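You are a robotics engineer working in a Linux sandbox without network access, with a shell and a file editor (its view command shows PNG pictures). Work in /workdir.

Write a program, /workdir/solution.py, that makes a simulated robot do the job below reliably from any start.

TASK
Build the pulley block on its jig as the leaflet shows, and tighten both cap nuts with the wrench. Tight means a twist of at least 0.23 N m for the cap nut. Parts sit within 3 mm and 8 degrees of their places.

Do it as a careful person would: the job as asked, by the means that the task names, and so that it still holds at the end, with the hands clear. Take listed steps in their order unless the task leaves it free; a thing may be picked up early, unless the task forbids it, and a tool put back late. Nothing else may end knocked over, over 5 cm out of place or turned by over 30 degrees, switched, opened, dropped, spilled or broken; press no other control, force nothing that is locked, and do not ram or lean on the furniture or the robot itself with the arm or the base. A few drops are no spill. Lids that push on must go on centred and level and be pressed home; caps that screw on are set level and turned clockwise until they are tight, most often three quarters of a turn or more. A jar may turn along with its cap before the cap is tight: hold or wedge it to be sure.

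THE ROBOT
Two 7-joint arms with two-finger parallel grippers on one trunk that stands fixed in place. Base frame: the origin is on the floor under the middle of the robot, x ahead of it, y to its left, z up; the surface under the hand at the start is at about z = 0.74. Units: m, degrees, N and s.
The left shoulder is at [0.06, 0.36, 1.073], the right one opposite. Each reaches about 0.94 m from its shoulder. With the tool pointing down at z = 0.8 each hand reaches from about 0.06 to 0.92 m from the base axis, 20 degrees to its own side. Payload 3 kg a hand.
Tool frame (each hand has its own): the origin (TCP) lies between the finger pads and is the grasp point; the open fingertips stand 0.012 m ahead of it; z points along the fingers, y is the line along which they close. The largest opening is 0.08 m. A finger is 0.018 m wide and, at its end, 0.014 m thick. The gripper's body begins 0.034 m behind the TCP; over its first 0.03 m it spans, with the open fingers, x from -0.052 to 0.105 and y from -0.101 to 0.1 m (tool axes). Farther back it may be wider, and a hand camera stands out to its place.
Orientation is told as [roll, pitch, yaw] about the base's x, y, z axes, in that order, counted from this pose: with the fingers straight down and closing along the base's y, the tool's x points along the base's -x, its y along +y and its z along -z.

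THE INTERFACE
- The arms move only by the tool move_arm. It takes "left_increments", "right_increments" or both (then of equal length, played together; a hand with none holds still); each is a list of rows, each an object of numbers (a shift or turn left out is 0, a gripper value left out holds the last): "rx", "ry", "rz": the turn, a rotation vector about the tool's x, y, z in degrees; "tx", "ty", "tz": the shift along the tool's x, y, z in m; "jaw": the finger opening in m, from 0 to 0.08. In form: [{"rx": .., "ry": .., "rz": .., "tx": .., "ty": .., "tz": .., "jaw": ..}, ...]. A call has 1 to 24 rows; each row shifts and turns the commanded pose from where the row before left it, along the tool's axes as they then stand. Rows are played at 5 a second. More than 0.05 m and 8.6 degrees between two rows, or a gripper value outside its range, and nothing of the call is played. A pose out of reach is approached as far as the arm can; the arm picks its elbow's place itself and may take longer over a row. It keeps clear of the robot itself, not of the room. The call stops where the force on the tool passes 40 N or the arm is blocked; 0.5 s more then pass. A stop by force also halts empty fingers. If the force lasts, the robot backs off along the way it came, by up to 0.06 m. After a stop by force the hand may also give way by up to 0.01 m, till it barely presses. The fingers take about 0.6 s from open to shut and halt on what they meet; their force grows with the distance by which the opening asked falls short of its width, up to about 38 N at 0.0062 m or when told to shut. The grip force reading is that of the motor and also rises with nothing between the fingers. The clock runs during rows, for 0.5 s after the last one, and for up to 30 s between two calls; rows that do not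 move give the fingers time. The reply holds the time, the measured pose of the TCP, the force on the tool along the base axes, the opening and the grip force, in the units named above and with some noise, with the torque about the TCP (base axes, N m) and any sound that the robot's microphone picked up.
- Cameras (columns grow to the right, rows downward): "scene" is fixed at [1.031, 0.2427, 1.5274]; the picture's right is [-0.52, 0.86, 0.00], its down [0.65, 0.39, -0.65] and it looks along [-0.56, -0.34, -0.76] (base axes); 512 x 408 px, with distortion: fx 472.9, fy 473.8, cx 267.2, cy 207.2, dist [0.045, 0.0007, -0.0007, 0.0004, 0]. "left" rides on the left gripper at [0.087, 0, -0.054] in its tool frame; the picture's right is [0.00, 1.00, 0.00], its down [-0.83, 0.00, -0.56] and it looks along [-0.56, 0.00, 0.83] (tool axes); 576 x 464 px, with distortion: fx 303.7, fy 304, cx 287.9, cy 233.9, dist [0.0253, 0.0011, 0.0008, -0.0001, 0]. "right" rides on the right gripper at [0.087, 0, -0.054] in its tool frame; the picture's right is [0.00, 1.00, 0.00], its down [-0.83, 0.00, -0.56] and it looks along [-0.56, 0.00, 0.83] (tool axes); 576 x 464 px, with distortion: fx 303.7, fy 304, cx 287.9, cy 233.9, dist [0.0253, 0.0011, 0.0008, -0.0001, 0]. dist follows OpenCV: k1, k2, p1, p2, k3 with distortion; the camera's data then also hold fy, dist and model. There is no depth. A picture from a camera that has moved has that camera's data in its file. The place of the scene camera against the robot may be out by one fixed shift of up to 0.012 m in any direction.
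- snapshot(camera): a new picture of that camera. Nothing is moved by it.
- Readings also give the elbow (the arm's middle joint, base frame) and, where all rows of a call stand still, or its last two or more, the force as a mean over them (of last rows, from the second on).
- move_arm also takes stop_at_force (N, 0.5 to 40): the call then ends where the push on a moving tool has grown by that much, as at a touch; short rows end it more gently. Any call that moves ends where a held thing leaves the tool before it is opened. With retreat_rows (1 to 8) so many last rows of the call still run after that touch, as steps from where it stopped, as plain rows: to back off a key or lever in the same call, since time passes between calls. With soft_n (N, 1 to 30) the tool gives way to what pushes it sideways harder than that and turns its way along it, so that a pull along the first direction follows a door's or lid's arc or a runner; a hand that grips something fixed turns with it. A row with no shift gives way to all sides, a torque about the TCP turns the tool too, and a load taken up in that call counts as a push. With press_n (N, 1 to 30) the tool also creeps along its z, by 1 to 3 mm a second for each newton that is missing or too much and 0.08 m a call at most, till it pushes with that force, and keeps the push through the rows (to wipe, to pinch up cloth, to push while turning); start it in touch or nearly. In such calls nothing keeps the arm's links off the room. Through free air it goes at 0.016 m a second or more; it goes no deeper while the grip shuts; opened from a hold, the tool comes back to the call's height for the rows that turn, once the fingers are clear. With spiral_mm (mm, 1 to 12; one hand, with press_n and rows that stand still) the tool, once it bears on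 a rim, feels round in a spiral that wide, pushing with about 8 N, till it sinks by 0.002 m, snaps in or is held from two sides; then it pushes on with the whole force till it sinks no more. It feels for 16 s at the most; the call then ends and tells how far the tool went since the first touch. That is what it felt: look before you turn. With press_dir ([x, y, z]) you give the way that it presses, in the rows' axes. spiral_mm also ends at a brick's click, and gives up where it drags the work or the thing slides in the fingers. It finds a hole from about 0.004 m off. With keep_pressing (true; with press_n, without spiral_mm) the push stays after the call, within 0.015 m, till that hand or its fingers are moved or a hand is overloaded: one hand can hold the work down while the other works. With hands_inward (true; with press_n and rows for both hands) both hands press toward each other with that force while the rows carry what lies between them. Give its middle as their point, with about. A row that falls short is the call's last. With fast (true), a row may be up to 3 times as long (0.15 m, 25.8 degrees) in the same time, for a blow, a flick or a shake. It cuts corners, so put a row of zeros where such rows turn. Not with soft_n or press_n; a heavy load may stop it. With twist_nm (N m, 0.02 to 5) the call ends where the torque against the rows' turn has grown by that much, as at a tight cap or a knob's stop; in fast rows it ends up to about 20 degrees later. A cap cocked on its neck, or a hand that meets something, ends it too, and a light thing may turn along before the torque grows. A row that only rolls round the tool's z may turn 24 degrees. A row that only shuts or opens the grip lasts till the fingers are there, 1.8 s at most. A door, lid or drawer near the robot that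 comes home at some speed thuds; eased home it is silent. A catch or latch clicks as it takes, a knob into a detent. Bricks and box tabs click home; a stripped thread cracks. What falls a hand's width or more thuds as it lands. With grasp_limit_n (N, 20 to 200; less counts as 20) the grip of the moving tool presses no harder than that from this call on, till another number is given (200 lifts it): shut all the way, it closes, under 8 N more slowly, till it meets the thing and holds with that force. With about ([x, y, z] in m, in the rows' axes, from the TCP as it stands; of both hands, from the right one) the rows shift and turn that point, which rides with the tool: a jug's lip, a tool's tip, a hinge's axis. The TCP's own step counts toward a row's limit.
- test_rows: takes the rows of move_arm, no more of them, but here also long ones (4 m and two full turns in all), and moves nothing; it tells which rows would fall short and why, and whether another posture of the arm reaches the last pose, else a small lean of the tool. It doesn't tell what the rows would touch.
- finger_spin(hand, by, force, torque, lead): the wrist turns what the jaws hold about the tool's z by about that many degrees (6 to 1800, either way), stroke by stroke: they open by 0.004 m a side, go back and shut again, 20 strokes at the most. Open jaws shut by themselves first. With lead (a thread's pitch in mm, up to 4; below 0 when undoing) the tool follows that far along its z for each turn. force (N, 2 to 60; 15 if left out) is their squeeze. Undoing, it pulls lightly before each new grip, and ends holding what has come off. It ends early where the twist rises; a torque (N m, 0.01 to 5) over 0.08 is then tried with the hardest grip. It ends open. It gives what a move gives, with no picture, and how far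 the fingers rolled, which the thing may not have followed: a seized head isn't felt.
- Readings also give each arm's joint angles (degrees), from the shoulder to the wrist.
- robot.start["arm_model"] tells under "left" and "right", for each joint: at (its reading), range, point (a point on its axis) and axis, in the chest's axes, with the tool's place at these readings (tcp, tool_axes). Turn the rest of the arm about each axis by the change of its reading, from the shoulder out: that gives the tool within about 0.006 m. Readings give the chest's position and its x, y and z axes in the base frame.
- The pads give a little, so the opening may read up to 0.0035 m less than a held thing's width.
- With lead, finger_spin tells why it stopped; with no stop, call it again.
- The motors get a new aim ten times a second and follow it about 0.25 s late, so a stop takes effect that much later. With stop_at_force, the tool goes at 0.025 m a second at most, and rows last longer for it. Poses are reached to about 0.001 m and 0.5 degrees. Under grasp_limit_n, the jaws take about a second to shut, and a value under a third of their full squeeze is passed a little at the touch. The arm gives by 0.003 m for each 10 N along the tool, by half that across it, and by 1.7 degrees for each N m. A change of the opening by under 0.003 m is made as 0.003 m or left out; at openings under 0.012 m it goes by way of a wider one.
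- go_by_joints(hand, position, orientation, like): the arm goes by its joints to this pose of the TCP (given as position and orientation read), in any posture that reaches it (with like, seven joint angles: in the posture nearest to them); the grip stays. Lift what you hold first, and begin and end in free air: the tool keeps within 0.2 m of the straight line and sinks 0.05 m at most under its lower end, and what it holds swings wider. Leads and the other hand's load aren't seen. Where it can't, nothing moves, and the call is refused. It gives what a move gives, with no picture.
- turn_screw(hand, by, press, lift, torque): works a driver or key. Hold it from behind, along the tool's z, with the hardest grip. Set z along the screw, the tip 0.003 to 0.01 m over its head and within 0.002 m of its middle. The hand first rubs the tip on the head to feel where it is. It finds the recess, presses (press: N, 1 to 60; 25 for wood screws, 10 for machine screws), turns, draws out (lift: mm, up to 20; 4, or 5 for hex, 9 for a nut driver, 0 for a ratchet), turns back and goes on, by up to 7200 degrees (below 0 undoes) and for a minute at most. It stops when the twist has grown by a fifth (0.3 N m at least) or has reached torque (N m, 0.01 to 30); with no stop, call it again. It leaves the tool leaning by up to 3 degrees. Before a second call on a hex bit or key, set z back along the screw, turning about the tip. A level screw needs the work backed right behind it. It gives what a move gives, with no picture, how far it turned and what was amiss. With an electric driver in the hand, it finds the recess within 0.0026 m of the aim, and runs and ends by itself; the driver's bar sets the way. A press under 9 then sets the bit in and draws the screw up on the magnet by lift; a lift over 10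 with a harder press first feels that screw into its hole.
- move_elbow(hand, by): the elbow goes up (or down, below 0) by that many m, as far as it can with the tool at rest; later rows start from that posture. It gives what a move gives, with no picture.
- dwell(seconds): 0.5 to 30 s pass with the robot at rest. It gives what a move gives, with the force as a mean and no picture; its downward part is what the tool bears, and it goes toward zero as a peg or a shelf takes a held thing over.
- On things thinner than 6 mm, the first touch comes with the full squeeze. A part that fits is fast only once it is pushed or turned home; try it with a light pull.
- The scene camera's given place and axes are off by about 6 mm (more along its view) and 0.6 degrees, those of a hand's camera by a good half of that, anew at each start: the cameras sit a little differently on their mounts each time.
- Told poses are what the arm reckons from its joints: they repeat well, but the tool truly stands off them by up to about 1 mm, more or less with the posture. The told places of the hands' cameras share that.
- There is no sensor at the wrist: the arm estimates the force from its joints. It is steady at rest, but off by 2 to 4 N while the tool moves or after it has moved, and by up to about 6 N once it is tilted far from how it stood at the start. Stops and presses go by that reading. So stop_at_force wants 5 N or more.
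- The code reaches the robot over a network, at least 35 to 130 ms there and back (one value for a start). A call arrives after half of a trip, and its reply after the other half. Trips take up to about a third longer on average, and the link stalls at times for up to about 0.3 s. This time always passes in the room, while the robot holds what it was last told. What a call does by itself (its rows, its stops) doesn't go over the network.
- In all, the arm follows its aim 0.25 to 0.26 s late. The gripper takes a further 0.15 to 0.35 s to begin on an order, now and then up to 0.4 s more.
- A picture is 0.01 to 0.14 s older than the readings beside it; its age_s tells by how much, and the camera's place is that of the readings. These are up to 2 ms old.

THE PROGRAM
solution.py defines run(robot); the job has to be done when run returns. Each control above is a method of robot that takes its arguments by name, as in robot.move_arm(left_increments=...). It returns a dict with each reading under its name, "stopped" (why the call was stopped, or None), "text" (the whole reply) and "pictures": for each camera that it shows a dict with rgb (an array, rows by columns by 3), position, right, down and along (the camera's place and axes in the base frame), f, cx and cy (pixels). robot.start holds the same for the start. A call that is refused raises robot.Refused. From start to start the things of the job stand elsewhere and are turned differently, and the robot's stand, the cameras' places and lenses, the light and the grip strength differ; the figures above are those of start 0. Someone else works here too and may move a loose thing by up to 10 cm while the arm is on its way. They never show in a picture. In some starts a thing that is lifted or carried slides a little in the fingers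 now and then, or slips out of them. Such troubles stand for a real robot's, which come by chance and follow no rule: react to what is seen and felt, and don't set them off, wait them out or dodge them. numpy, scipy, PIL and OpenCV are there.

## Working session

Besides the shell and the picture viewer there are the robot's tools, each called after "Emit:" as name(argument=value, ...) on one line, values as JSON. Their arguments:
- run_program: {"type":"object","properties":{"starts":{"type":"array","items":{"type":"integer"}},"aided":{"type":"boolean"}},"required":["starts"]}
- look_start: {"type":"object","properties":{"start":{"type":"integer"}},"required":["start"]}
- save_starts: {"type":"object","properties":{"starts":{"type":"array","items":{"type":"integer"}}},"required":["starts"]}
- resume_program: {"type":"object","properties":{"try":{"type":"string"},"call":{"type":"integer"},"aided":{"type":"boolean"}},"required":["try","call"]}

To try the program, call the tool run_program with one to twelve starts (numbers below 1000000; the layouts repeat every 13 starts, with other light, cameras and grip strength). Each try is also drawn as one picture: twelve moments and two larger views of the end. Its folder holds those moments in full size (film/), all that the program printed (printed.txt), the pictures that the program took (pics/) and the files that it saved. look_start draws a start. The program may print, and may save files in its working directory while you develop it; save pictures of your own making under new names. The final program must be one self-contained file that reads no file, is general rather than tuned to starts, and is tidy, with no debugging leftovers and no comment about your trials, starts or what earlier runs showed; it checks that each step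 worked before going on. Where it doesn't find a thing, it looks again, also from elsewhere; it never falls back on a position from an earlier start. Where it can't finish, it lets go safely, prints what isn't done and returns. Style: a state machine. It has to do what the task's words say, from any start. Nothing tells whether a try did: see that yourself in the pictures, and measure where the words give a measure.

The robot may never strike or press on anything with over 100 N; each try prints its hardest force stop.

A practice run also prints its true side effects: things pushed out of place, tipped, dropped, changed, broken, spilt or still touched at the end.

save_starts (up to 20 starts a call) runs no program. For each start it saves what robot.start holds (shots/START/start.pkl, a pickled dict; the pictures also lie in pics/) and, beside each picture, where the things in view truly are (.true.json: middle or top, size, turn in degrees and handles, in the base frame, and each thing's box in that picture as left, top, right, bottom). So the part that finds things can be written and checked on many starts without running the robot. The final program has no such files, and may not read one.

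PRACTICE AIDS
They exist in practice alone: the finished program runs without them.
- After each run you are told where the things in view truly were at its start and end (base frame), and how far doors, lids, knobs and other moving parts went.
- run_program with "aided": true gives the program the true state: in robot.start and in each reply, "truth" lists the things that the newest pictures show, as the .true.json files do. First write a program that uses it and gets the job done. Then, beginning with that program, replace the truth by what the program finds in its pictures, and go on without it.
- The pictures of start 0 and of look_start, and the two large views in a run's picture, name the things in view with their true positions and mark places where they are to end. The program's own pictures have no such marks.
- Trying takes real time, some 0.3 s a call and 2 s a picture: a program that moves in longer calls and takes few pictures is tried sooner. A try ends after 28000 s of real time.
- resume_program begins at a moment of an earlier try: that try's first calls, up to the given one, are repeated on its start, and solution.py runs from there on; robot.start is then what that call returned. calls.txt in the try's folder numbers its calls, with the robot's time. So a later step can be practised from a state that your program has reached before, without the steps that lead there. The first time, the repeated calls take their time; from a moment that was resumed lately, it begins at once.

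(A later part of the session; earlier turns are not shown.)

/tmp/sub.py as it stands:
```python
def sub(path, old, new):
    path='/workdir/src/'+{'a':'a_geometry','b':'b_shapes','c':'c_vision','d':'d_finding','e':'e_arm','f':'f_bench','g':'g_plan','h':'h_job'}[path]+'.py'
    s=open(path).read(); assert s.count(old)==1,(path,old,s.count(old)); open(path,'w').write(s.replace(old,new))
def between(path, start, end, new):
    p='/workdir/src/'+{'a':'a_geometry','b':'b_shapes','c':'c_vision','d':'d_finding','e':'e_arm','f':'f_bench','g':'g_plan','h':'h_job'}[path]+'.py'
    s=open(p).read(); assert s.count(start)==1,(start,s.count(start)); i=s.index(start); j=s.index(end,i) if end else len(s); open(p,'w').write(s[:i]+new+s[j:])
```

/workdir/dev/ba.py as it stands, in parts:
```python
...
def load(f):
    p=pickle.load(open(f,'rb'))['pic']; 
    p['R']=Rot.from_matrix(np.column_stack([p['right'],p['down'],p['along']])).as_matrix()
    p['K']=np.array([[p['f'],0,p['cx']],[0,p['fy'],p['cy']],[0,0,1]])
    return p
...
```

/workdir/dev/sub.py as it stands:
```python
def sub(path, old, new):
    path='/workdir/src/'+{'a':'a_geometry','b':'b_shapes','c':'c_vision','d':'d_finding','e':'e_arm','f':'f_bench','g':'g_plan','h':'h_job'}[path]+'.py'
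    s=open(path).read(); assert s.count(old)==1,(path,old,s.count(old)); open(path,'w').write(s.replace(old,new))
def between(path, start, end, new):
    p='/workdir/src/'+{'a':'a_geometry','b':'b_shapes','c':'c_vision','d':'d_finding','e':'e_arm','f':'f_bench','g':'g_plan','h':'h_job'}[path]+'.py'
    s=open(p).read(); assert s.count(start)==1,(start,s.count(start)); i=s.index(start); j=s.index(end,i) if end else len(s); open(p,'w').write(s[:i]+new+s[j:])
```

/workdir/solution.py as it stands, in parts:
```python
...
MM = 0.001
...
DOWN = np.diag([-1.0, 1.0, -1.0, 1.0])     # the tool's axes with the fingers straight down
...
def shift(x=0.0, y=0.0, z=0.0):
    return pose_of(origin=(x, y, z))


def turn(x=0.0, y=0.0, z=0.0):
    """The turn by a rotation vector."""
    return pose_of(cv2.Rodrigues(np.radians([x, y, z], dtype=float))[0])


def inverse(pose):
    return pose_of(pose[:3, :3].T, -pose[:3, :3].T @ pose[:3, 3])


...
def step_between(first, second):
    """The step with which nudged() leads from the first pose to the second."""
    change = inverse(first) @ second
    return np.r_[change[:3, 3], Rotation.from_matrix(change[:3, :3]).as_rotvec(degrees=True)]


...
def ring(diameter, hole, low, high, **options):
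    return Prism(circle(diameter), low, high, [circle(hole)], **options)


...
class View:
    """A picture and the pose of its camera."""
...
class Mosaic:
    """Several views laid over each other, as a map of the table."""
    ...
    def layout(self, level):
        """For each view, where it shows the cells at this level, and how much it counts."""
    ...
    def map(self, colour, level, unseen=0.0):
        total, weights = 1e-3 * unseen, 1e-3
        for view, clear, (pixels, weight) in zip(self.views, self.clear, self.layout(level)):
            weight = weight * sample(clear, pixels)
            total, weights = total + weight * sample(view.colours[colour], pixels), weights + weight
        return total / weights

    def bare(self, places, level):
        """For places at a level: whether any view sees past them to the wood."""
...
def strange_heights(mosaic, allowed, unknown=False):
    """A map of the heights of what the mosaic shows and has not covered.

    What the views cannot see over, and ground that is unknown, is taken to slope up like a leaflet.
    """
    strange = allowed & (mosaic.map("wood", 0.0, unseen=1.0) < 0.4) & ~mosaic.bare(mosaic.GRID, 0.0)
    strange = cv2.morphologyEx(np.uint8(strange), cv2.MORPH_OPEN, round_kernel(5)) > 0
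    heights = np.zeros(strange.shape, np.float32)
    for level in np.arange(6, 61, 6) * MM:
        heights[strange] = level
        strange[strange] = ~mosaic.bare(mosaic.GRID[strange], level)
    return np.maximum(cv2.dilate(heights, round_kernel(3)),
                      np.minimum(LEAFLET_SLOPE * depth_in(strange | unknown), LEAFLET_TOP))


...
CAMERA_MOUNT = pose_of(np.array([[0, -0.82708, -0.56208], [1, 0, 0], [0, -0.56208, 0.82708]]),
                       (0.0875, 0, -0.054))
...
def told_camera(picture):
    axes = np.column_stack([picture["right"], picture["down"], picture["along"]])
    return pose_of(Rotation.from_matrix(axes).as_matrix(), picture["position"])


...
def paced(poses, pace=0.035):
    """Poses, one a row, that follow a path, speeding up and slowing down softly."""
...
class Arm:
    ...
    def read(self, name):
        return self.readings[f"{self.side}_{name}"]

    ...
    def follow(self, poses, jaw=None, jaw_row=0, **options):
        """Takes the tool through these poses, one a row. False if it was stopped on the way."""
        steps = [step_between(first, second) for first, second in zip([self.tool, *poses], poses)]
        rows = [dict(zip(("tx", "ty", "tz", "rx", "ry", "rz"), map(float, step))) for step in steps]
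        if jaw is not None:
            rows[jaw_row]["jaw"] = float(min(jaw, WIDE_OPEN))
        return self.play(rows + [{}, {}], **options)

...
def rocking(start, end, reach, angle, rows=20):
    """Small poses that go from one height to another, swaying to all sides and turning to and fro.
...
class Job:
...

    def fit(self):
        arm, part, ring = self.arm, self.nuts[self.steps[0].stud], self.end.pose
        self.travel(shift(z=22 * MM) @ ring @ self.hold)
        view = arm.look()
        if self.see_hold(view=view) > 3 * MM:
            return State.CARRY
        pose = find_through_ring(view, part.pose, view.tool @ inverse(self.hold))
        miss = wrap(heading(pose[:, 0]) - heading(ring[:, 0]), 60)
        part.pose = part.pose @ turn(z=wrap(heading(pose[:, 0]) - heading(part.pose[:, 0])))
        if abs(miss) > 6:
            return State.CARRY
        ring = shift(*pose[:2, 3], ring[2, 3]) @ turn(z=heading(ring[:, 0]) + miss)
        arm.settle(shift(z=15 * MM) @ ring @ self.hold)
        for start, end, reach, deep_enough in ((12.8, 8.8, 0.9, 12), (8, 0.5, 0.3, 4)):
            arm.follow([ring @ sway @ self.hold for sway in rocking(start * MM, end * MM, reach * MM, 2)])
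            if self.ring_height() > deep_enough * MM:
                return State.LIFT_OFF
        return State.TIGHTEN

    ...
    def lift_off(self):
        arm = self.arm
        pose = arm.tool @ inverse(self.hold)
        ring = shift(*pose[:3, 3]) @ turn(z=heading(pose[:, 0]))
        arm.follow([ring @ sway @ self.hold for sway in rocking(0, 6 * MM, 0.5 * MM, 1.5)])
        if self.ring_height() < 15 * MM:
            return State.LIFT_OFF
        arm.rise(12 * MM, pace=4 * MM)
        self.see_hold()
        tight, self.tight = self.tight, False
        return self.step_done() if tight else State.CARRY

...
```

```bash
cd /workdir; cat > /tmp/e.py <<'EOF'
exec(open('dev/sub.py').read())
sub('d','''    strange = allowed & (mosaic.map("wood", 0.0, unseen=1.0) < 0.4) & ~mosaic.bare(mosaic.GRID, 0.0)
''','''    strange = allowed & (mosaic.map("wood", 0.0, unseen=1.0) < 0.4)
    strange[strange] = ~mosaic.bare(mosaic.GRID[strange], 0.0)
''')
sub('h','''    def fit(self):
''','''    def rock(self, ring, sways):
        """Takes the wrench through these small poses about a pose of its ring."""
        first, *rest = (ring @ sway @ self.hold for sway in sways)
        self.arm.follow(paced([self.arm.tool, first]) + rest)

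    def fit(self):
''')
sub('h','arm.follow([ring @ sway @ self.hold for sway in rocking(start * MM, end * MM, reach * MM, 2)])','self.rock(ring, rocking(start * MM, end * MM, reach * MM, 2))')
sub('h','arm.follow([ring @ sway @ self.hold for sway in rocking(0, 6 * MM, 0.5 * MM, 1.5)])','self.rock(ring, rocking(0, 6 * MM, 0.5 * MM, 1.5))')
EOF
python3 /tmp/e.py; cat src/[a-z]_*.py > solution.py; python3 -m py_compile solution.py; awk 'length>108' solution.py; python3 /tmp/mem2.py solution.py | tail -8; diff dev/solution_054.py solution.py; python3 - <<'EOF'
exec(open('/workdir/solution.py').read())
a=shift(.5,0,.8)@DOWN
for ang in (0,.5,3,9,25):
    b=a@turn(y=ang)@shift(.002*bool(ang)); P=paced([a,b]); print(ang,len(P),abs(P[-1]-b).max()<1e-9,max(np.linalg.norm(step_between(p,q)[3:]) for p,q in zip([a]+P,P)))
EOF
cp solution.py dev/solution_058.py; rm -rf dev/src_058; cp -r src dev/src_058; pgrep -a python; free -m
```

```text
  in leaflet_heights {'VmHWM': 294, 'RssAnon': 220, 'RssFile': 52} 57.8
  before strange_heights {'VmHWM': 285, 'RssAnon': 221, 'RssFile': 52} 57.9
  in strange_heights {'VmHWM': 286, 'RssAnon': 223, 'RssFile': 52} 58.0
  before board_heights {'VmHWM': 275, 'RssAnon': 222, 'RssFile': 52} 58.0
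  in board_heights {'VmHWM': 289, 'RssAnon': 224, 'RssFile': 52} 58.0
survey {'VmHWM': 325, 'RssAnon': 176, 'RssFile': 52} 58.4
cheek plate [ 0.61631 -0.40907  0.7508 ]; wrench [ 0.83981 -0.36451  0.75544]; hook [ 0.75999 -0.42305  0.74662]; sheave [ 0.57932 -0.20719  0.74835]; sheave [ 0.69356 -0.07403  0.74832]; disc [ 0.69985 -0.29563  0.74201]; sleeve [ 0.80521 -0.21137  0.75821]; collar [ 0.6269  -0.11443  0.74536]; collar [ 0.64155 -0.1896   0.74543]; cap nut [0.64041 0.14807 0.74851]; cap nut [0.74657 0.16832 0.74851]; 
26877.516 154517 139549 11891.468
524,526c524,525
<         self.rgb = np.asarray(picture["rgb"], np.float32)
<         self.smooth = cv2.GaussianBlur(self.rgb, (0, 0), 0.8)
<         self.size = np.array(self.rgb.shape[1::-1])
---
>         self.smooth = cv2.GaussianBlur(np.asarray(picture["rgb"], np.float32), (0, 0), 0.8)
>         self.size = np.array(self.smooth.shape[1::-1])
592c591
<         mask = np.zeros(self.rgb.shape[:2], np.uint8)
---
>         mask = np.zeros(self.smooth.shape[:2], np.uint8)
786c785
<         """For each view, where it shows the cells at this level, and how much it counts."""
---
>         """For each view: which cells it shows at this level, at what pixels, and how much they count."""
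792,793c791,793
<                 pixels = view.pixels(seen).astype(np.float32)
<                 self.layouts[level].append((pixels, view.inside(pixels) / np.sum(seen ** 2, -1) ** 2))
---
>                 pixels = np.vstack([np.float32(view.pixels(rows)) for rows in np.array_split(seen, 10)])
>                 shown = view.inside(pixels)
>                 self.layouts[level].append((shown, pixels[shown], 1 / np.sum(seen[shown] ** 2, -1) ** 2))
797,798c797,799
<         total, weights = 1e-3 * unseen, 1e-3
<         for view, clear, (pixels, weight) in zip(self.views, self.clear, self.layout(level)):
---
>         weights = np.full_like(self.GRID[..., 0], 1e-3)
>         total = weights * unseen
>         for view, clear, (shown, pixels, weight) in zip(self.views, self.clear, self.layout(level)):
800c801,802
<             total, weights = total + weight * sample(view.colours[colour], pixels), weights + weight
---
>             total[shown] += weight * sample(view.colours[colour], pixels)
>             weights[shown] += weight
1025c1027,1028
<     strange = allowed & (mosaic.map("wood", 0.0, unseen=1.0) < 0.4) & ~mosaic.bare(mosaic.GRID, 0.0)
---
>     strange = allowed & (mosaic.map("wood", 0.0, unseen=1.0) < 0.4)
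>     strange[strange] = ~mosaic.bare(mosaic.GRID[strange], 0.0)
1563c1566
<         unseen = sum(weight for _, weight in mosaic.layout(0.0)) == 0
---
>         unseen = ~np.any([shown for shown, _, _ in mosaic.layout(0.0)], axis=0)
2400a2404,2408
>     def rock(self, ring, sways):
>         """Takes the wrench through these small poses about a pose of its ring."""
>         first, *rest = (ring @ sway @ self.hold for sway in sways)
>         self.arm.follow(paced([self.arm.tool, first]) + rest)
> 
2415c2423
<             arm.follow([ring @ sway @ self.hold for sway in rocking(start * MM, end * MM, reach * MM, 2)])
---
>             self.rock(ring, rocking(start * MM, end * MM, reach * MM, 2))
2444c2452
<         arm.follow([ring @ sway @ self.hold for sway in rocking(0, 6 * MM, 0.5 * MM, 1.5)])
---
>         self.rock(ring, rocking(0, 6 * MM, 0.5 * MM, 1.5))
0 1 True 0.0
0.5 1 True 0.5
3 2 True 1.5000000000000002
9 4 True 3.000000000000001
25 7 True 6.250000000000002
               total        used        free      shared  buff/cache   available
Mem:            3984         408        3392          13         441        3575
Swap:              0           0           0
```

```bash
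cd /workdir; python3 - <<'EOF'
import json,glob
exec(open('/workdir/solution.py').read())
f='runs/057_start2032/pics/042_right.png'
p=json.load(open(f[:-4]+'.json')); p['rgb']=cv2.imread(f)[:,:,::-1].copy(); t=told_camera(p)@inverse(CAMERA_MOUNT)
v=View(p,told_camera(p),t,.08); w=View(p,shift(5,5)@told_camera(p),shift(5,5)@t,.08)
m=Mosaic([v,w]); print([s.sum() for s,_,_ in m.layout(0.0)], m.map('wood',0.0,1.0).dtype, m.map('wood',0.0,-1.0).min())
print(strange_heights(m,np.zeros(Mosaic.GRID.shape[:2],bool)).max())
EOF
```

```text
[np.int64(61752), np.int64(0)] float32 -1.0
0.0
```

Emit:
run_program(starts=[2032,2038,2039,2040,2041,2042])

```text
start 2032: the program ran to its end; ended at 1725 s after 595 calls; force stops 0; side effects: none; picture: runs/058_start2032/film.png
truly, at the start (base frame, m): long axle sleeve middle [0.804, -0.213, 0.758], turned 37.0 degrees; nylon sheave middle [0.693, -0.075, 0.748], turned -41.0 degrees; short collar middle [0.641, -0.191, 0.746], turned -6.0 degrees; nylon sheave middle [0.579, -0.208, 0.748], turned 175.0 degrees; short collar middle [0.626, -0.115, 0.746], turned 174.0 degrees; divider disc middle [0.699, -0.297, 0.741], turned -68.0 degrees; cheek plate middle [0.615, -0.41, 0.752], turned -90.0 degrees; lifting hook middle [0.759, -0.423, 0.747], turned 107.0 degrees; cap nut middle [0.745, 0.162, 0.748], turned -106.0 degrees; cap nut middle [0.64, 0.147, 0.748], turned 94.0 degrees; red dripper middle [0.68, 0.17, 0.754], turned -90.0 degrees; blue dripper middle [0.6, 0.22, 0.754], turned -90.0 degrees; blanking cap middle [0.68, 0.29, 0.75], turned -90.0 degrees; yellow dripper middle [0.6, 0.34, 0.754], turned -90.0 degrees; red dripper middle [0.68, 0.4, 0.754], turned -90.0 degrees; leaflet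 middle [1.004, 0.36, 0.873], turned -90.0 degrees
truly, at the end (base frame, m): nylon sheave middle [0.78, -0.074, 0.772], turned 139.0 degrees; nylon sheave middle [0.779, -0.073, 0.792], turned 85.0 degrees; short collar middle [0.78, -0.146, 0.77], turned 97.0 degrees; cheek plate middle [0.78, -0.11, 0.803], turned -91.0 degrees; lifting hook middle [0.778, -0.185, 0.782], turned -89.0 degrees; cap nut middle [0.78, -0.074, 0.815], turned 65.0 degrees; cap nut middle [0.78, -0.146, 0.815], turned -100.0 degrees
The pulley block is built and both nuts are tight.

start 2038: the program ran to its end; ended at 1812 s after 624 calls; force stops 0; side effects: none; picture: runs/058_start2038/film.png
truly, at the start (base frame, m): long axle sleeve middle [0.747, 0.075, 0.758], turned 33.0 degrees; nylon sheave middle [0.747, 0.152, 0.748], turned 14.0 degrees; short collar middle [0.815, 0.098, 0.746], turned 77.0 degrees; nylon sheave middle [0.592, 0.091, 0.748], turned 97.0 degrees; short collar middle [0.678, 0.095, 0.746], turned -84.0 degrees; divider disc middle [0.573, 0.218, 0.749], turned 175.0 degrees; cheek plate middle [0.429, 0.184, 0.752], turned 178.0 degrees; lifting hook middle [0.469, 0.046, 0.747], turned 2.0 degrees; cap nut middle [0.854, 0.217, 0.748], turned 3.0 degrees; cap nut middle [0.899, 0.108, 0.748], turned -85.0 degrees; leaflet middle [0.618, -0.213, 0.873], turned -169.0 degrees; wrench middle [0.485, -0.04, 0.755], turned -180.0 degrees; ignition lead boot middle [0.665, -0.413, 0.747], turned 180.0 degrees; ignition lead boot middle [0.725, -0.413, 0.747], turned 180.0 degrees
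truly, at the end (base frame, m): nylon sheave middle [0.776, 0.02, 0.772], turned -105.0 degrees; nylon sheave middle [0.776, 0.02, 0.792], turned 157.0 degrees; short collar middle [0.704, 0.02, 0.77], turned 171.0 degrees; divider disc middle [0.776, 0.02, 0.782], turned 115.0 degrees; cheek plate middle [0.74, 0.02, 0.803], turned -1.0 degrees; lifting hook middle [0.666, 0.023, 0.782], turned -180.0 degrees; cap nut middle [0.704, 0.02, 0.815], turned -68.0 degrees; cap nut middle [0.776, 0.02, 0.815], turned 2.0 degrees
the cheek plate on both studs: stopped in row 5 (left hand): the held thing left the tool; the commanded pose is now the measured one
The pulley block is built and both nuts are tight.

start 2039: the program ran to its end; ended at 1463 s after 470 calls; force stops 0; side effects: none; picture: runs/058_start2039/film.png
truly, at the start (base frame, m): long axle sleeve middle [0.64, 0.057, 0.758], turned 15.0 degrees; nylon sheave middle [0.692, -0.006, 0.748], turned -73.0 degrees; short collar middle [0.719, 0.125, 0.746], turned 142.0 degrees; nylon sheave middle [0.601, -0.116, 0.748], turned -148.0 degrees; short collar middle [0.684, -0.219, 0.746], turned 155.0 degrees; divider disc middle [0.612, -0.297, 0.751], turned -91.0 degrees; cheek plate middle [0.615, -0.41, 0.752], turned -90.0 degrees; lifting hook middle [0.718, -0.373, 0.747], turned -12.0 degrees; cap nut middle [0.56, -0.206, 0.748], turned 30.0 degrees; cap nut middle [0.561, -0.481, 0.748], turned 100.0 degrees; blue dripper middle [0.6, 0.22, 0.754], turned -90.0 degrees; red dripper middle [0.68, 0.17, 0.754], turned -90.0 degrees; blanking cap middle [0.68, 0.29, 0.75], turned -90.0 degrees; yellow dripper middle [0.6, 0.34, 0.754], turned -90.0 degrees
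truly, at the end (base frame, m): nylon sheave middle [0.78, -0.073, 0.772], turned 106.0 degrees; short collar middle [0.78, -0.146, 0.795], turned 67.0 degrees; nylon sheave middle [0.78, -0.074, 0.792], turned 122.0 degrees; short collar middle [0.78, -0.146, 0.77], turned 72.0 degrees; divider disc middle [0.78, -0.074, 0.782], turned 0.0 degrees; cheek plate middle [0.781, -0.11, 0.803], turned -90.0 degrees; lifting hook middle [0.777, -0.184, 0.782], turned -90.0 degrees; cap nut middle [0.78, -0.074, 0.815], turned -149.0 degrees; cap nut middle [0.78, -0.146, 0.815], turned -103.0 degrees
The pulley block is built and both nuts are tight.

start 2040: the program ran to its end; ended at 1615 s after 545 calls; force stops 0; side effects: none; picture: runs/058_start2040/film.png
truly, at the start (base frame, m): long axle sleeve middle [0.709, -0.033, 0.758], turned -6.0 degrees; nylon sheave middle [0.742, 0.047, 0.748], turned -168.0 degrees; short collar middle [0.835, 0.005, 0.746], turned 101.0 degrees; nylon sheave middle [0.527, 0.129, 0.748], turned 179.0 degrees; short collar middle [0.672, 0.123, 0.746], turned 87.0 degrees; divider disc middle [0.414, 0.185, 0.751], turned -179.0 degrees; cheek plate middle [0.289, 0.221, 0.749], turned 177.0 degrees; lifting hook middle [0.321, 0.072, 0.747], turned 110.0 degrees; cap nut middle [0.737, 0.182, 0.748], turned 69.0 degrees; cap nut middle [0.533, 0.221, 0.748], turned -102.0 degrees; leaflet middle [0.487, -0.208, 0.873], turned 179.0 degrees; wrench middle [0.335, -0.04, 0.755], turned -180.0 degrees
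truly, at the end (base frame, m): nylon sheave middle [0.626, 0.02, 0.792], turned 11.0 degrees; nylon sheave middle [0.626, 0.02, 0.772], turned 1.0 degrees; divider disc middle [0.626, 0.02, 0.782], turned -179.0 degrees; cheek plate middle [0.59, 0.02, 0.803], turned 180.0 degrees; lifting hook middle [0.516, 0.023, 0.782], turned 180.0 degrees; cap nut middle [0.626, 0.02, 0.815], turned 62.0 degrees; cap nut middle [0.554, 0.02, 0.815], turned 54.0 degrees
The pulley block is built and both nuts are tight.

start 2041: the program ran to its end; ended at 1583 s after 530 calls; force stops 0; side effects: none; picture: runs/058_start2041/film.png
truly, at the start (base frame, m): long axle sleeve middle [0.744, -0.045, 0.758], turned -119.0 degrees; nylon sheave middle [0.798, -0.117, 0.748], turned 146.0 degrees; short collar middle [0.448, -0.115, 0.746], turned 88.0 degrees; nylon sheave middle [0.747, 0.024, 0.748], turned -42.0 degrees; short collar middle [0.54, -0.184, 0.746], turned -81.0 degrees; divider disc middle [0.451, 0.033, 0.751], turned -180.0 degrees; cheek plate middle [0.34, 0.035, 0.752], turned 180.0 degrees; lifting hook middle [0.577, 0.025, 0.747], turned 79.0 degrees; cap nut middle [0.505, 0.093, 0.748], turned -44.0 degrees; cap nut middle [0.832, -0.033, 0.748], turned 145.0 degrees; leaflet middle [0.606, -0.341, 0.873], turned 175.0 degrees; wrench middle [0.385, -0.19, 0.755], turned -180.0 degrees; ignition lead boot middle [0.565, -0.563, 0.747], turned 180.0 degrees; ignition lead boot middle [0.625, -0.563, 0.747], turned 180.0 degrees
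truly, at the end (base frame, m): nylon sheave middle [0.676, -0.13, 0.772], turned -34.0 degrees; nylon sheave middle [0.677, -0.13, 0.792], turned -132.0 degrees; short collar middle [0.604, -0.13, 0.77], turned -177.0 degrees; divider disc middle [0.676, -0.13, 0.782], turned 15.0 degrees; cheek plate middle [0.64, -0.13, 0.803], turned -1.0 degrees; lifting hook middle [0.566, -0.128, 0.782], turned -179.0 degrees; cap nut middle [0.604, -0.13, 0.815], turned -71.0 degrees; cap nut middle [0.676, -0.13, 0.815], turned -73.0 degrees
The pulley block is built and both nuts are tight.

start 2042: the program ran to its end; ended at 1487 s after 502 calls; force stops 0; side effects: none; picture: runs/058_start2042/film.png
truly, at the start (base frame, m): long axle sleeve middle [0.875, -0.052, 0.758], turned -159.0 degrees; nylon sheave middle [0.749, 0.01, 0.748], turned -25.0 degrees; short collar middle [0.545, -0.226, 0.746], turned 81.0 degrees; nylon sheave middle [0.627, -0.055, 0.748], turned 160.0 degrees; short collar middle [0.675, -0.233, 0.746], turned -40.0 degrees; divider disc middle [0.502, 0.0, 0.748], turned 175.0 degrees; cheek plate middle [0.34, 0.035, 0.752], turned 180.0 degrees; lifting hook middle [0.414, -0.098, 0.747], turned -162.0 degrees; cap nut middle [0.547, 0.092, 0.748], turned -121.0 degrees; cap nut middle [0.572, 0.044, 0.748], turned -176.0 degrees; leaflet middle [0.506, -0.369, 0.873], turned -177.0 degrees; ignition lead boot middle [0.565, -0.563, 0.747], turned 180.0 degrees; ignition lead boot middle [0.625, -0.563, 0.747], turned 180.0 degrees; wrench middle [0.385, -0.19, 0.755], turned -180.0 degrees
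truly, at the end (base frame, m): nylon sheave middle [0.676, -0.13, 0.792], turned 155.0 degrees; nylon sheave middle [0.676, -0.13, 0.772], turned -21.0 degrees; short collar middle [0.604, -0.13, 0.77], turned 154.0 degrees; divider disc middle [0.675, -0.131, 0.782], turned 145.0 degrees; cheek plate middle [0.64, -0.13, 0.803], turned -1.0 degrees; lifting hook middle [0.566, -0.127, 0.782], turned -180.0 degrees; cap nut middle [0.604, -0.13, 0.815], turned 54.0 degrees; cap nut middle [0.676, -0.13, 0.815], turned 50.0 degrees; leaflet middle [0.506, -0.369, 0.873], turned -177.0 degrees
The pulley block is built and both nuts are tight.
```

Emit:
run_program(starts=[2043,2044,2045,2046,2047,2048,2049,2050])

```text
start 2043: the program ran to its end; ended at 1743 s after 598 calls; force stops 0; side effects: none; picture: runs/059_start2043/film.png
truly, at the start (base frame, m): long axle sleeve middle [0.884, 0.157, 0.758], turned -106.0 degrees; nylon sheave middle [0.854, -0.052, 0.748], turned 88.0 degrees; short collar middle [0.802, 0.072, 0.746], turned 101.0 degrees; nylon sheave middle [0.697, 0.101, 0.748], turned -105.0 degrees; short collar middle [0.662, 0.18, 0.746], turned -130.0 degrees; divider disc middle [0.477, 0.042, 0.741], turned -172.0 degrees; cheek plate middle [0.34, 0.135, 0.752], turned 180.0 degrees; lifting hook middle [0.293, 0.019, 0.747], turned -105.0 degrees; cap nut middle [0.369, -0.024, 0.748], turned -24.0 degrees; cap nut middle [0.541, 0.17, 0.748], turned -88.0 degrees; leaflet middle [0.507, -0.271, 0.873], turned -174.0 degrees; wrench middle [0.385, -0.09, 0.755], turned -180.0 degrees
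truly, at the end (base frame, m): nylon sheave middle [0.676, -0.031, 0.792], turned -101.0 degrees; short collar middle [0.604, -0.03, 0.77], turned -74.0 degrees; nylon sheave middle [0.676, -0.03, 0.772], turned 71.0 degrees; divider disc middle [0.676, -0.03, 0.782], turned 9.0 degrees; cheek plate middle [0.64, -0.03, 0.803], turned 0.0 degrees; lifting hook middle [0.566, -0.028, 0.782], turned -179.0 degrees; cap nut middle [0.604, -0.03, 0.815], turned -105.0 degrees; cap nut middle [0.676, -0.03, 0.815], turned 79.0 degrees
the second sheave on the sleeve: stopped in row 5 (right hand): the held thing left the tool; the commanded pose is now the measured one
The pulley block is built and both nuts are tight.

start 2044: the program ran to its end; ended at 1773 s after 611 calls; force stops 1, the hardest at 40 N; side effects: none; picture: runs/059_start2044/film.png
truly, at the start (base frame, m): long axle sleeve middle [0.722, 0.214, 0.758], turned 71.0 degrees; nylon sheave middle [0.592, 0.149, 0.748], turned -110.0 degrees; short collar middle [0.586, -0.047, 0.746], turned -149.0 degrees; nylon sheave middle [0.831, 0.2, 0.748], turned 38.0 degrees; short collar middle [0.566, 0.223, 0.746], turned -124.0 degrees; lifting hook middle [0.429, 0.053, 0.747], turned 0.0 degrees; cap nut middle [0.753, 0.027, 0.748], turned 13.0 degrees; cap nut middle [0.848, -0.003, 0.748], turned 90.0 degrees; leaflet middle [0.429, -0.204, 0.873], turned -174.0 degrees; wrench middle [0.335, -0.04, 0.755], turned -180.0 degrees; red dripper middle [0.87, 0.12, 0.754], turned 180.0 degrees
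truly, at the end (base frame, m): nylon sheave middle [0.627, 0.02, 0.772], turned 70.0 degrees; short collar middle [0.554, 0.02, 0.77], turned 45.0 degrees; nylon sheave middle [0.626, 0.019, 0.792], turned -142.0 degrees; divider disc middle [0.627, 0.02, 0.782], turned 90.0 degrees; cheek plate middle [0.59, 0.019, 0.803], turned 180.0 degrees; lifting hook middle [0.516, 0.022, 0.782], turned -180.0 degrees; cap nut middle [0.626, 0.02, 0.815], turned 52.0 degrees; cap nut middle [0.554, 0.02, 0.815], turned 62.0 degrees
The pulley block is built and both nuts are tight.

start 2045: the program ran to its end; ended at 1685 s after 570 calls; force stops 0; side effects: none; picture: runs/059_start2045/film.png
truly, at the start (base frame, m): long axle sleeve middle [0.804, -0.213, 0.758], turned 37.0 degrees; nylon sheave middle [0.693, -0.075, 0.748], turned -41.0 degrees; short collar middle [0.641, -0.191, 0.746], turned -6.0 degrees; nylon sheave middle [0.579, -0.208, 0.748], turned 175.0 degrees; short collar middle [0.626, -0.115, 0.746], turned 174.0 degrees; divider disc middle [0.699, -0.297, 0.741], turned -68.0 degrees; cheek plate middle [0.615, -0.41, 0.752], turned -90.0 degrees; lifting hook middle [0.759, -0.423, 0.747], turned 107.0 degrees; cap nut middle [0.745, 0.162, 0.748], turned -106.0 degrees; cap nut middle [0.64, 0.147, 0.748], turned 94.0 degrees; blue dripper middle [0.6, 0.22, 0.754], turned -90.0 degrees; red dripper middle [0.68, 0.17, 0.754], turned -90.0 degrees; yellow dripper middle [0.6, 0.34, 0.754], turned -90.0 degrees; blanking cap middle [0.68, 0.29, 0.75], turned -90.0 degrees; wrench middle [0.84, -0.365, 0.755], turned -90.0 degrees
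truly, at the end (base frame, m): nylon sheave middle [0.78, -0.074, 0.772], turned -132.0 degrees; nylon sheave middle [0.78, -0.074, 0.792], turned 85.0 degrees; short collar middle [0.78, -0.146, 0.77], turned 88.0 degrees; cheek plate middle [0.78, -0.11, 0.803], turned -90.0 degrees; lifting hook middle [0.779, -0.184, 0.782], turned -88.0 degrees; cap nut middle [0.78, -0.146, 0.815], turned 170.0 degrees; cap nut middle [0.78, -0.074, 0.815], turned 107.0 degrees
The pulley block is built and both nuts are tight.

start 2046: the program ran to its end; ended at 1497 s after 513 calls; force stops 0; side effects: none; picture: runs/059_start2046/film.png
truly, at the start (base frame, m): long axle sleeve middle [0.416, -0.078, 0.758], turned 81.0 degrees; nylon sheave middle [0.768, -0.139, 0.748], turned -72.0 degrees; short collar middle [0.835, -0.1, 0.746], turned 176.0 degrees; nylon sheave middle [0.75, 0.05, 0.748], turned -40.0 degrees; short collar middle [0.542, -0.169, 0.746], turned -31.0 degrees; divider disc middle [0.554, -0.023, 0.741], turned -162.0 degrees; cheek plate middle [0.331, 0.073, 0.748], turned -179.0 degrees; lifting hook middle [0.328, -0.08, 0.747], turned -93.0 degrees; cap nut middle [0.67, -0.009, 0.748], turned 112.0 degrees; cap nut middle [0.617, 0.027, 0.748], turned 14.0 degrees; leaflet middle [0.501, -0.372, 0.873], turned -175.0 degrees; wrench middle [0.385, -0.19, 0.755], turned -180.0 degrees
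truly, at the end (base frame, m): long axle sleeve middle [0.676, -0.13, 0.782], turned -102.0 degrees; nylon sheave middle [0.676, -0.129, 0.772], turned 108.0 degrees; nylon sheave middle [0.675, -0.13, 0.792], turned 125.0 degrees; short collar middle [0.604, -0.13, 0.77], turned -44.0 degrees; divider disc middle [0.676, -0.13, 0.782], turned 63.0 degrees; cheek plate middle [0.64, -0.131, 0.803], turned 0.0 degrees; lifting hook middle [0.566, -0.128, 0.782], turned -179.0 degrees; cap nut middle [0.676, -0.13, 0.815], turned -115.0 degrees; cap nut middle [0.604, -0.13, 0.815], turned 80.0 degrees; leaflet middle [0.501, -0.372, 0.873], turned -175.0 degrees
The pulley block is built and both nuts are tight.

start 2047: the program ran to its end; ended at 1179 s after 464 calls; force stops 0; side effects: none; picture: runs/059_start2047/film.png
truly, at the start (base frame, m): long axle sleeve middle [0.729, -0.012, 0.758], turned -113.0 degrees; nylon sheave middle [0.806, 0.119, 0.748], turned 31.0 degrees; short collar middle [0.711, 0.082, 0.746], turned 77.0 degrees; nylon sheave middle [0.529, 0.218, 0.748], turned -79.0 degrees; short collar middle [0.487, -0.035, 0.746], turned -31.0 degrees; divider disc middle [0.446, 0.22, 0.748], turned -175.0 degrees; cheek plate middle [0.289, 0.182, 0.752], turned -178.0 degrees; lifting hook middle [0.288, 0.059, 0.747], turned -29.0 degrees; cap nut middle [0.607, -0.039, 0.748], turned -71.0 degrees; cap nut middle [0.624, 0.136, 0.748], turned -13.0 degrees; leaflet middle [0.609, -0.184, 0.873], turned -177.0 degrees; ignition lead boot middle [0.575, -0.413, 0.747], turned 180.0 degrees; ignition lead boot middle [0.515, -0.413, 0.747], turned 180.0 degrees
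truly, at the end (base frame, m): nylon sheave middle [0.627, 0.02, 0.792], turned -148.0 degrees; nylon sheave middle [0.626, 0.02, 0.772], turned 101.0 degrees; short collar middle [0.554, 0.02, 0.77], turned -47.0 degrees; divider disc middle [0.626, 0.019, 0.782], turned 95.0 degrees; cheek plate middle [0.59, 0.02, 0.804], turned 0.0 degrees; lifting hook middle [0.516, 0.022, 0.781], turned -179.0 degrees; cap nut middle [0.607, -0.039, 0.748], turned -71.0 degrees; cap nut middle [0.624, 0.136, 0.748], turned -13.0 degrees
Not done: a cap nut over the sheaves
Not done: a cap nut over the hook
Not done: tightening the nut over the hook
Not done: tightening the nut over the sheaves
Not done: the wrench back in its place

start 2048: the program ran to its end; ended at 1755 s after 610 calls; force stops 0; side effects: none; picture: runs/059_start2048/film.png
truly, at the start (base frame, m): long axle sleeve middle [0.864, -0.035, 0.758], turned -52.0 degrees; nylon sheave middle [0.806, 0.106, 0.748], turned -110.0 degrees; short collar middle [0.686, -0.136, 0.746], turned 122.0 degrees; nylon sheave middle [0.605, 0.116, 0.748], turned 10.0 degrees; short collar middle [0.62, 0.052, 0.746], turned 162.0 degrees; divider disc middle [0.52, 0.121, 0.747], turned 175.0 degrees; cheek plate middle [0.34, 0.085, 0.752], turned 180.0 degrees; lifting hook middle [0.449, -0.004, 0.747], turned -179.0 degrees; cap nut middle [0.546, -0.027, 0.748], turned 118.0 degrees; cap nut middle [0.263, 0.146, 0.748], turned -155.0 degrees; leaflet middle [0.491, -0.289, 0.873], turned -175.0 degrees; wrench middle [0.385, -0.14, 0.755], turned -180.0 degrees
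truly, at the end (base frame, m): nylon sheave middle [0.676, -0.081, 0.792], turned 71.0 degrees; nylon sheave middle [0.676, -0.081, 0.772], turned -170.0 degrees; short collar middle [0.604, -0.08, 0.77], turned -19.0 degrees; divider disc middle [0.675, -0.08, 0.782], turned 145.0 degrees; cheek plate middle [0.64, -0.081, 0.803], turned 0.0 degrees; lifting hook middle [0.566, -0.077, 0.782], turned 179.0 degrees; cap nut middle [0.676, -0.08, 0.815], turned 40.0 degrees; cap nut middle [0.604, -0.08, 0.815], turned 66.0 degrees
The pulley block is built and both nuts are tight.

start 2049: the program ran to its end; ended at 1668 s after 568 calls; force stops 0; side effects: none; picture: runs/059_start2049/film.png
truly, at the start (base frame, m): long axle sleeve middle [0.695, -0.076, 0.758], turned -53.0 degrees; nylon sheave middle [0.871, -0.13, 0.748], turned -174.0 degrees; short collar middle [0.559, -0.054, 0.746], turned 104.0 degrees; nylon sheave middle [0.708, -0.004, 0.748], turned -96.0 degrees; short collar middle [0.797, -0.033, 0.746], turned -149.0 degrees; divider disc middle [0.399, -0.078, 0.741], turned -178.0 degrees; cheek plate middle [0.34, 0.035, 0.752], turned 180.0 degrees; lifting hook middle [0.486, -0.086, 0.747], turned 91.0 degrees; cap nut middle [0.622, -0.064, 0.748], turned 51.0 degrees; cap nut middle [0.781, 0.034, 0.748], turned -81.0 degrees; leaflet middle [0.512, -0.333, 0.873], turned 178.0 degrees; wrench middle [0.385, -0.19, 0.755], turned -180.0 degrees
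truly, at the end (base frame, m): nylon sheave middle [0.676, -0.13, 0.792], turned 6.0 degrees; short collar middle [0.604, -0.13, 0.77], turned -80.0 degrees; nylon sheave middle [0.676, -0.13, 0.772], turned 84.0 degrees; divider disc middle [0.677, -0.13, 0.782], turned -133.0 degrees; cheek plate middle [0.64, -0.13, 0.803], turned 0.0 degrees; lifting hook middle [0.566, -0.128, 0.782], turned -179.0 degrees; cap nut middle [0.676, -0.13, 0.815], turned -74.0 degrees; cap nut middle [0.604, -0.13, 0.815], turned 77.0 degrees; leaflet middle [0.512, -0.333, 0.873], turned 178.0 degrees
The pulley block is built and both nuts are tight.

start 2050: the program ran to its end; ended at 1489 s after 508 calls; force stops 0; side effects: none; picture: runs/059_start2050/film.png
truly, at the start (base frame, m): long axle sleeve middle [0.747, -0.154, 0.758], turned -1.0 degrees; nylon sheave middle [0.712, -0.036, 0.748], turned -111.0 degrees; short collar middle [0.81, 0.04, 0.746], turned -110.0 degrees; nylon sheave middle [0.817, -0.092, 0.748], turned 71.0 degrees; short collar middle [0.726, 0.081, 0.746], turned 134.0 degrees; divider disc middle [0.506, 0.07, 0.748], turned -178.0 degrees; cheek plate middle [0.339, -0.054, 0.742], turned -171.0 degrees; lifting hook middle [0.49, -0.088, 0.747], turned -22.0 degrees; cap nut middle [0.32, -0.128, 0.748], turned 150.0 degrees; cap nut middle [0.602, 0.028, 0.748], turned 12.0 degrees; leaflet middle [0.584, -0.365, 0.873], turned -178.0 degrees; wrench middle [0.385, -0.19, 0.755], turned -180.0 degrees
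truly, at the end (base frame, m): nylon sheave middle [0.676, -0.13, 0.772], turned 159.0 degrees; nylon sheave middle [0.676, -0.13, 0.792], turned -108.0 degrees; short collar middle [0.604, -0.13, 0.77], turned 45.0 degrees; divider disc middle [0.676, -0.13, 0.782], turned -132.0 degrees; cheek plate middle [0.64, -0.13, 0.803], turned -1.0 degrees; lifting hook middle [0.566, -0.128, 0.782], turned -179.0 degrees; cap nut middle [0.604, -0.13, 0.815], turned 65.0 degrees; cap nut middle [0.676, -0.13, 0.815], turned 58.0 degrees
The pulley block is built and both nuts are tight.
```

```bash
cd /workdir; python3 - <<'EOF'
import cv2,glob,numpy as np
F=sorted(glob.glob('runs/059_start2047/pics/*.png')); print(len(F))
F=F[88:88+48]
T=[]
for f in F:
    im=cv2.resize(cv2.imread(f),(250,200)); cv2.putText(im,f.split('/')[-1][:5],(5,24),0,0.7,(0,255,255),2); T.append(im)
cv2.imwrite('/tmp/b.png',np.vstack([np.hstack(T[i:i+8]) for i in range(0,len(T),8)]))
EOF
grep -v "move_arm$\|snapshot$" runs/059_start2044/calls.txt | head -30; tail -50 runs/059_start2047/calls.txt | awk '{printf "%s:%s ",$2,substr($4,1,1)}'
```

```text
161
45 133.7 s go_by_joints
181 479.0 s move_elbow
352 849.1 s go_by_joints
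359 866.9 s move_elbow
392 937.2 s go_by_joints
436 1044.2 s move_elbow
457 1137.4 s finger_spin
458 1201.6 s finger_spin
459 1255.4 s finger_spin
460 1267.8 s finger_spin
461 1280.0 s finger_spin
482 1335.7 s move_elbow
503 1440.3 s finger_spin
504 1507.9 s finger_spin
505 1532.2 s finger_spin
506 1543.9 s finger_spin
507 1555.6 s finger_spin
1027.9:m 1028.0:s 1033.4:m 1033.5:s 1038.0:m 1038.1:s 1042.6:m 1042.6:s 1052.5:m 1052.6:s 1058.1:m 1058.2:s 1062.7:m 1062.8:s 1067.3:m 1067.4:s 1078.0:m 1078.0:s 1083.5:m 1083.5:s 1088.0:m 1088.1:s 1092.6:m 1092.7:s 1102.5:m 1102.5:s 1108.1:m 1108.2:s 1112.7:m 1112.7:s 1117.2:m 1117.3:s 1127.4:m 1127.4:s 1132.8:m 1132.9:s 1137.4:m 1137.5:s 1142.0:m 1142.0:s 1152.0:m 1152.0:s 1157.6:m 1157.7:s 1162.2:m 1162.3:s 1166.8:m 1166.8:s 1177.7:m 1178.8:m 
```

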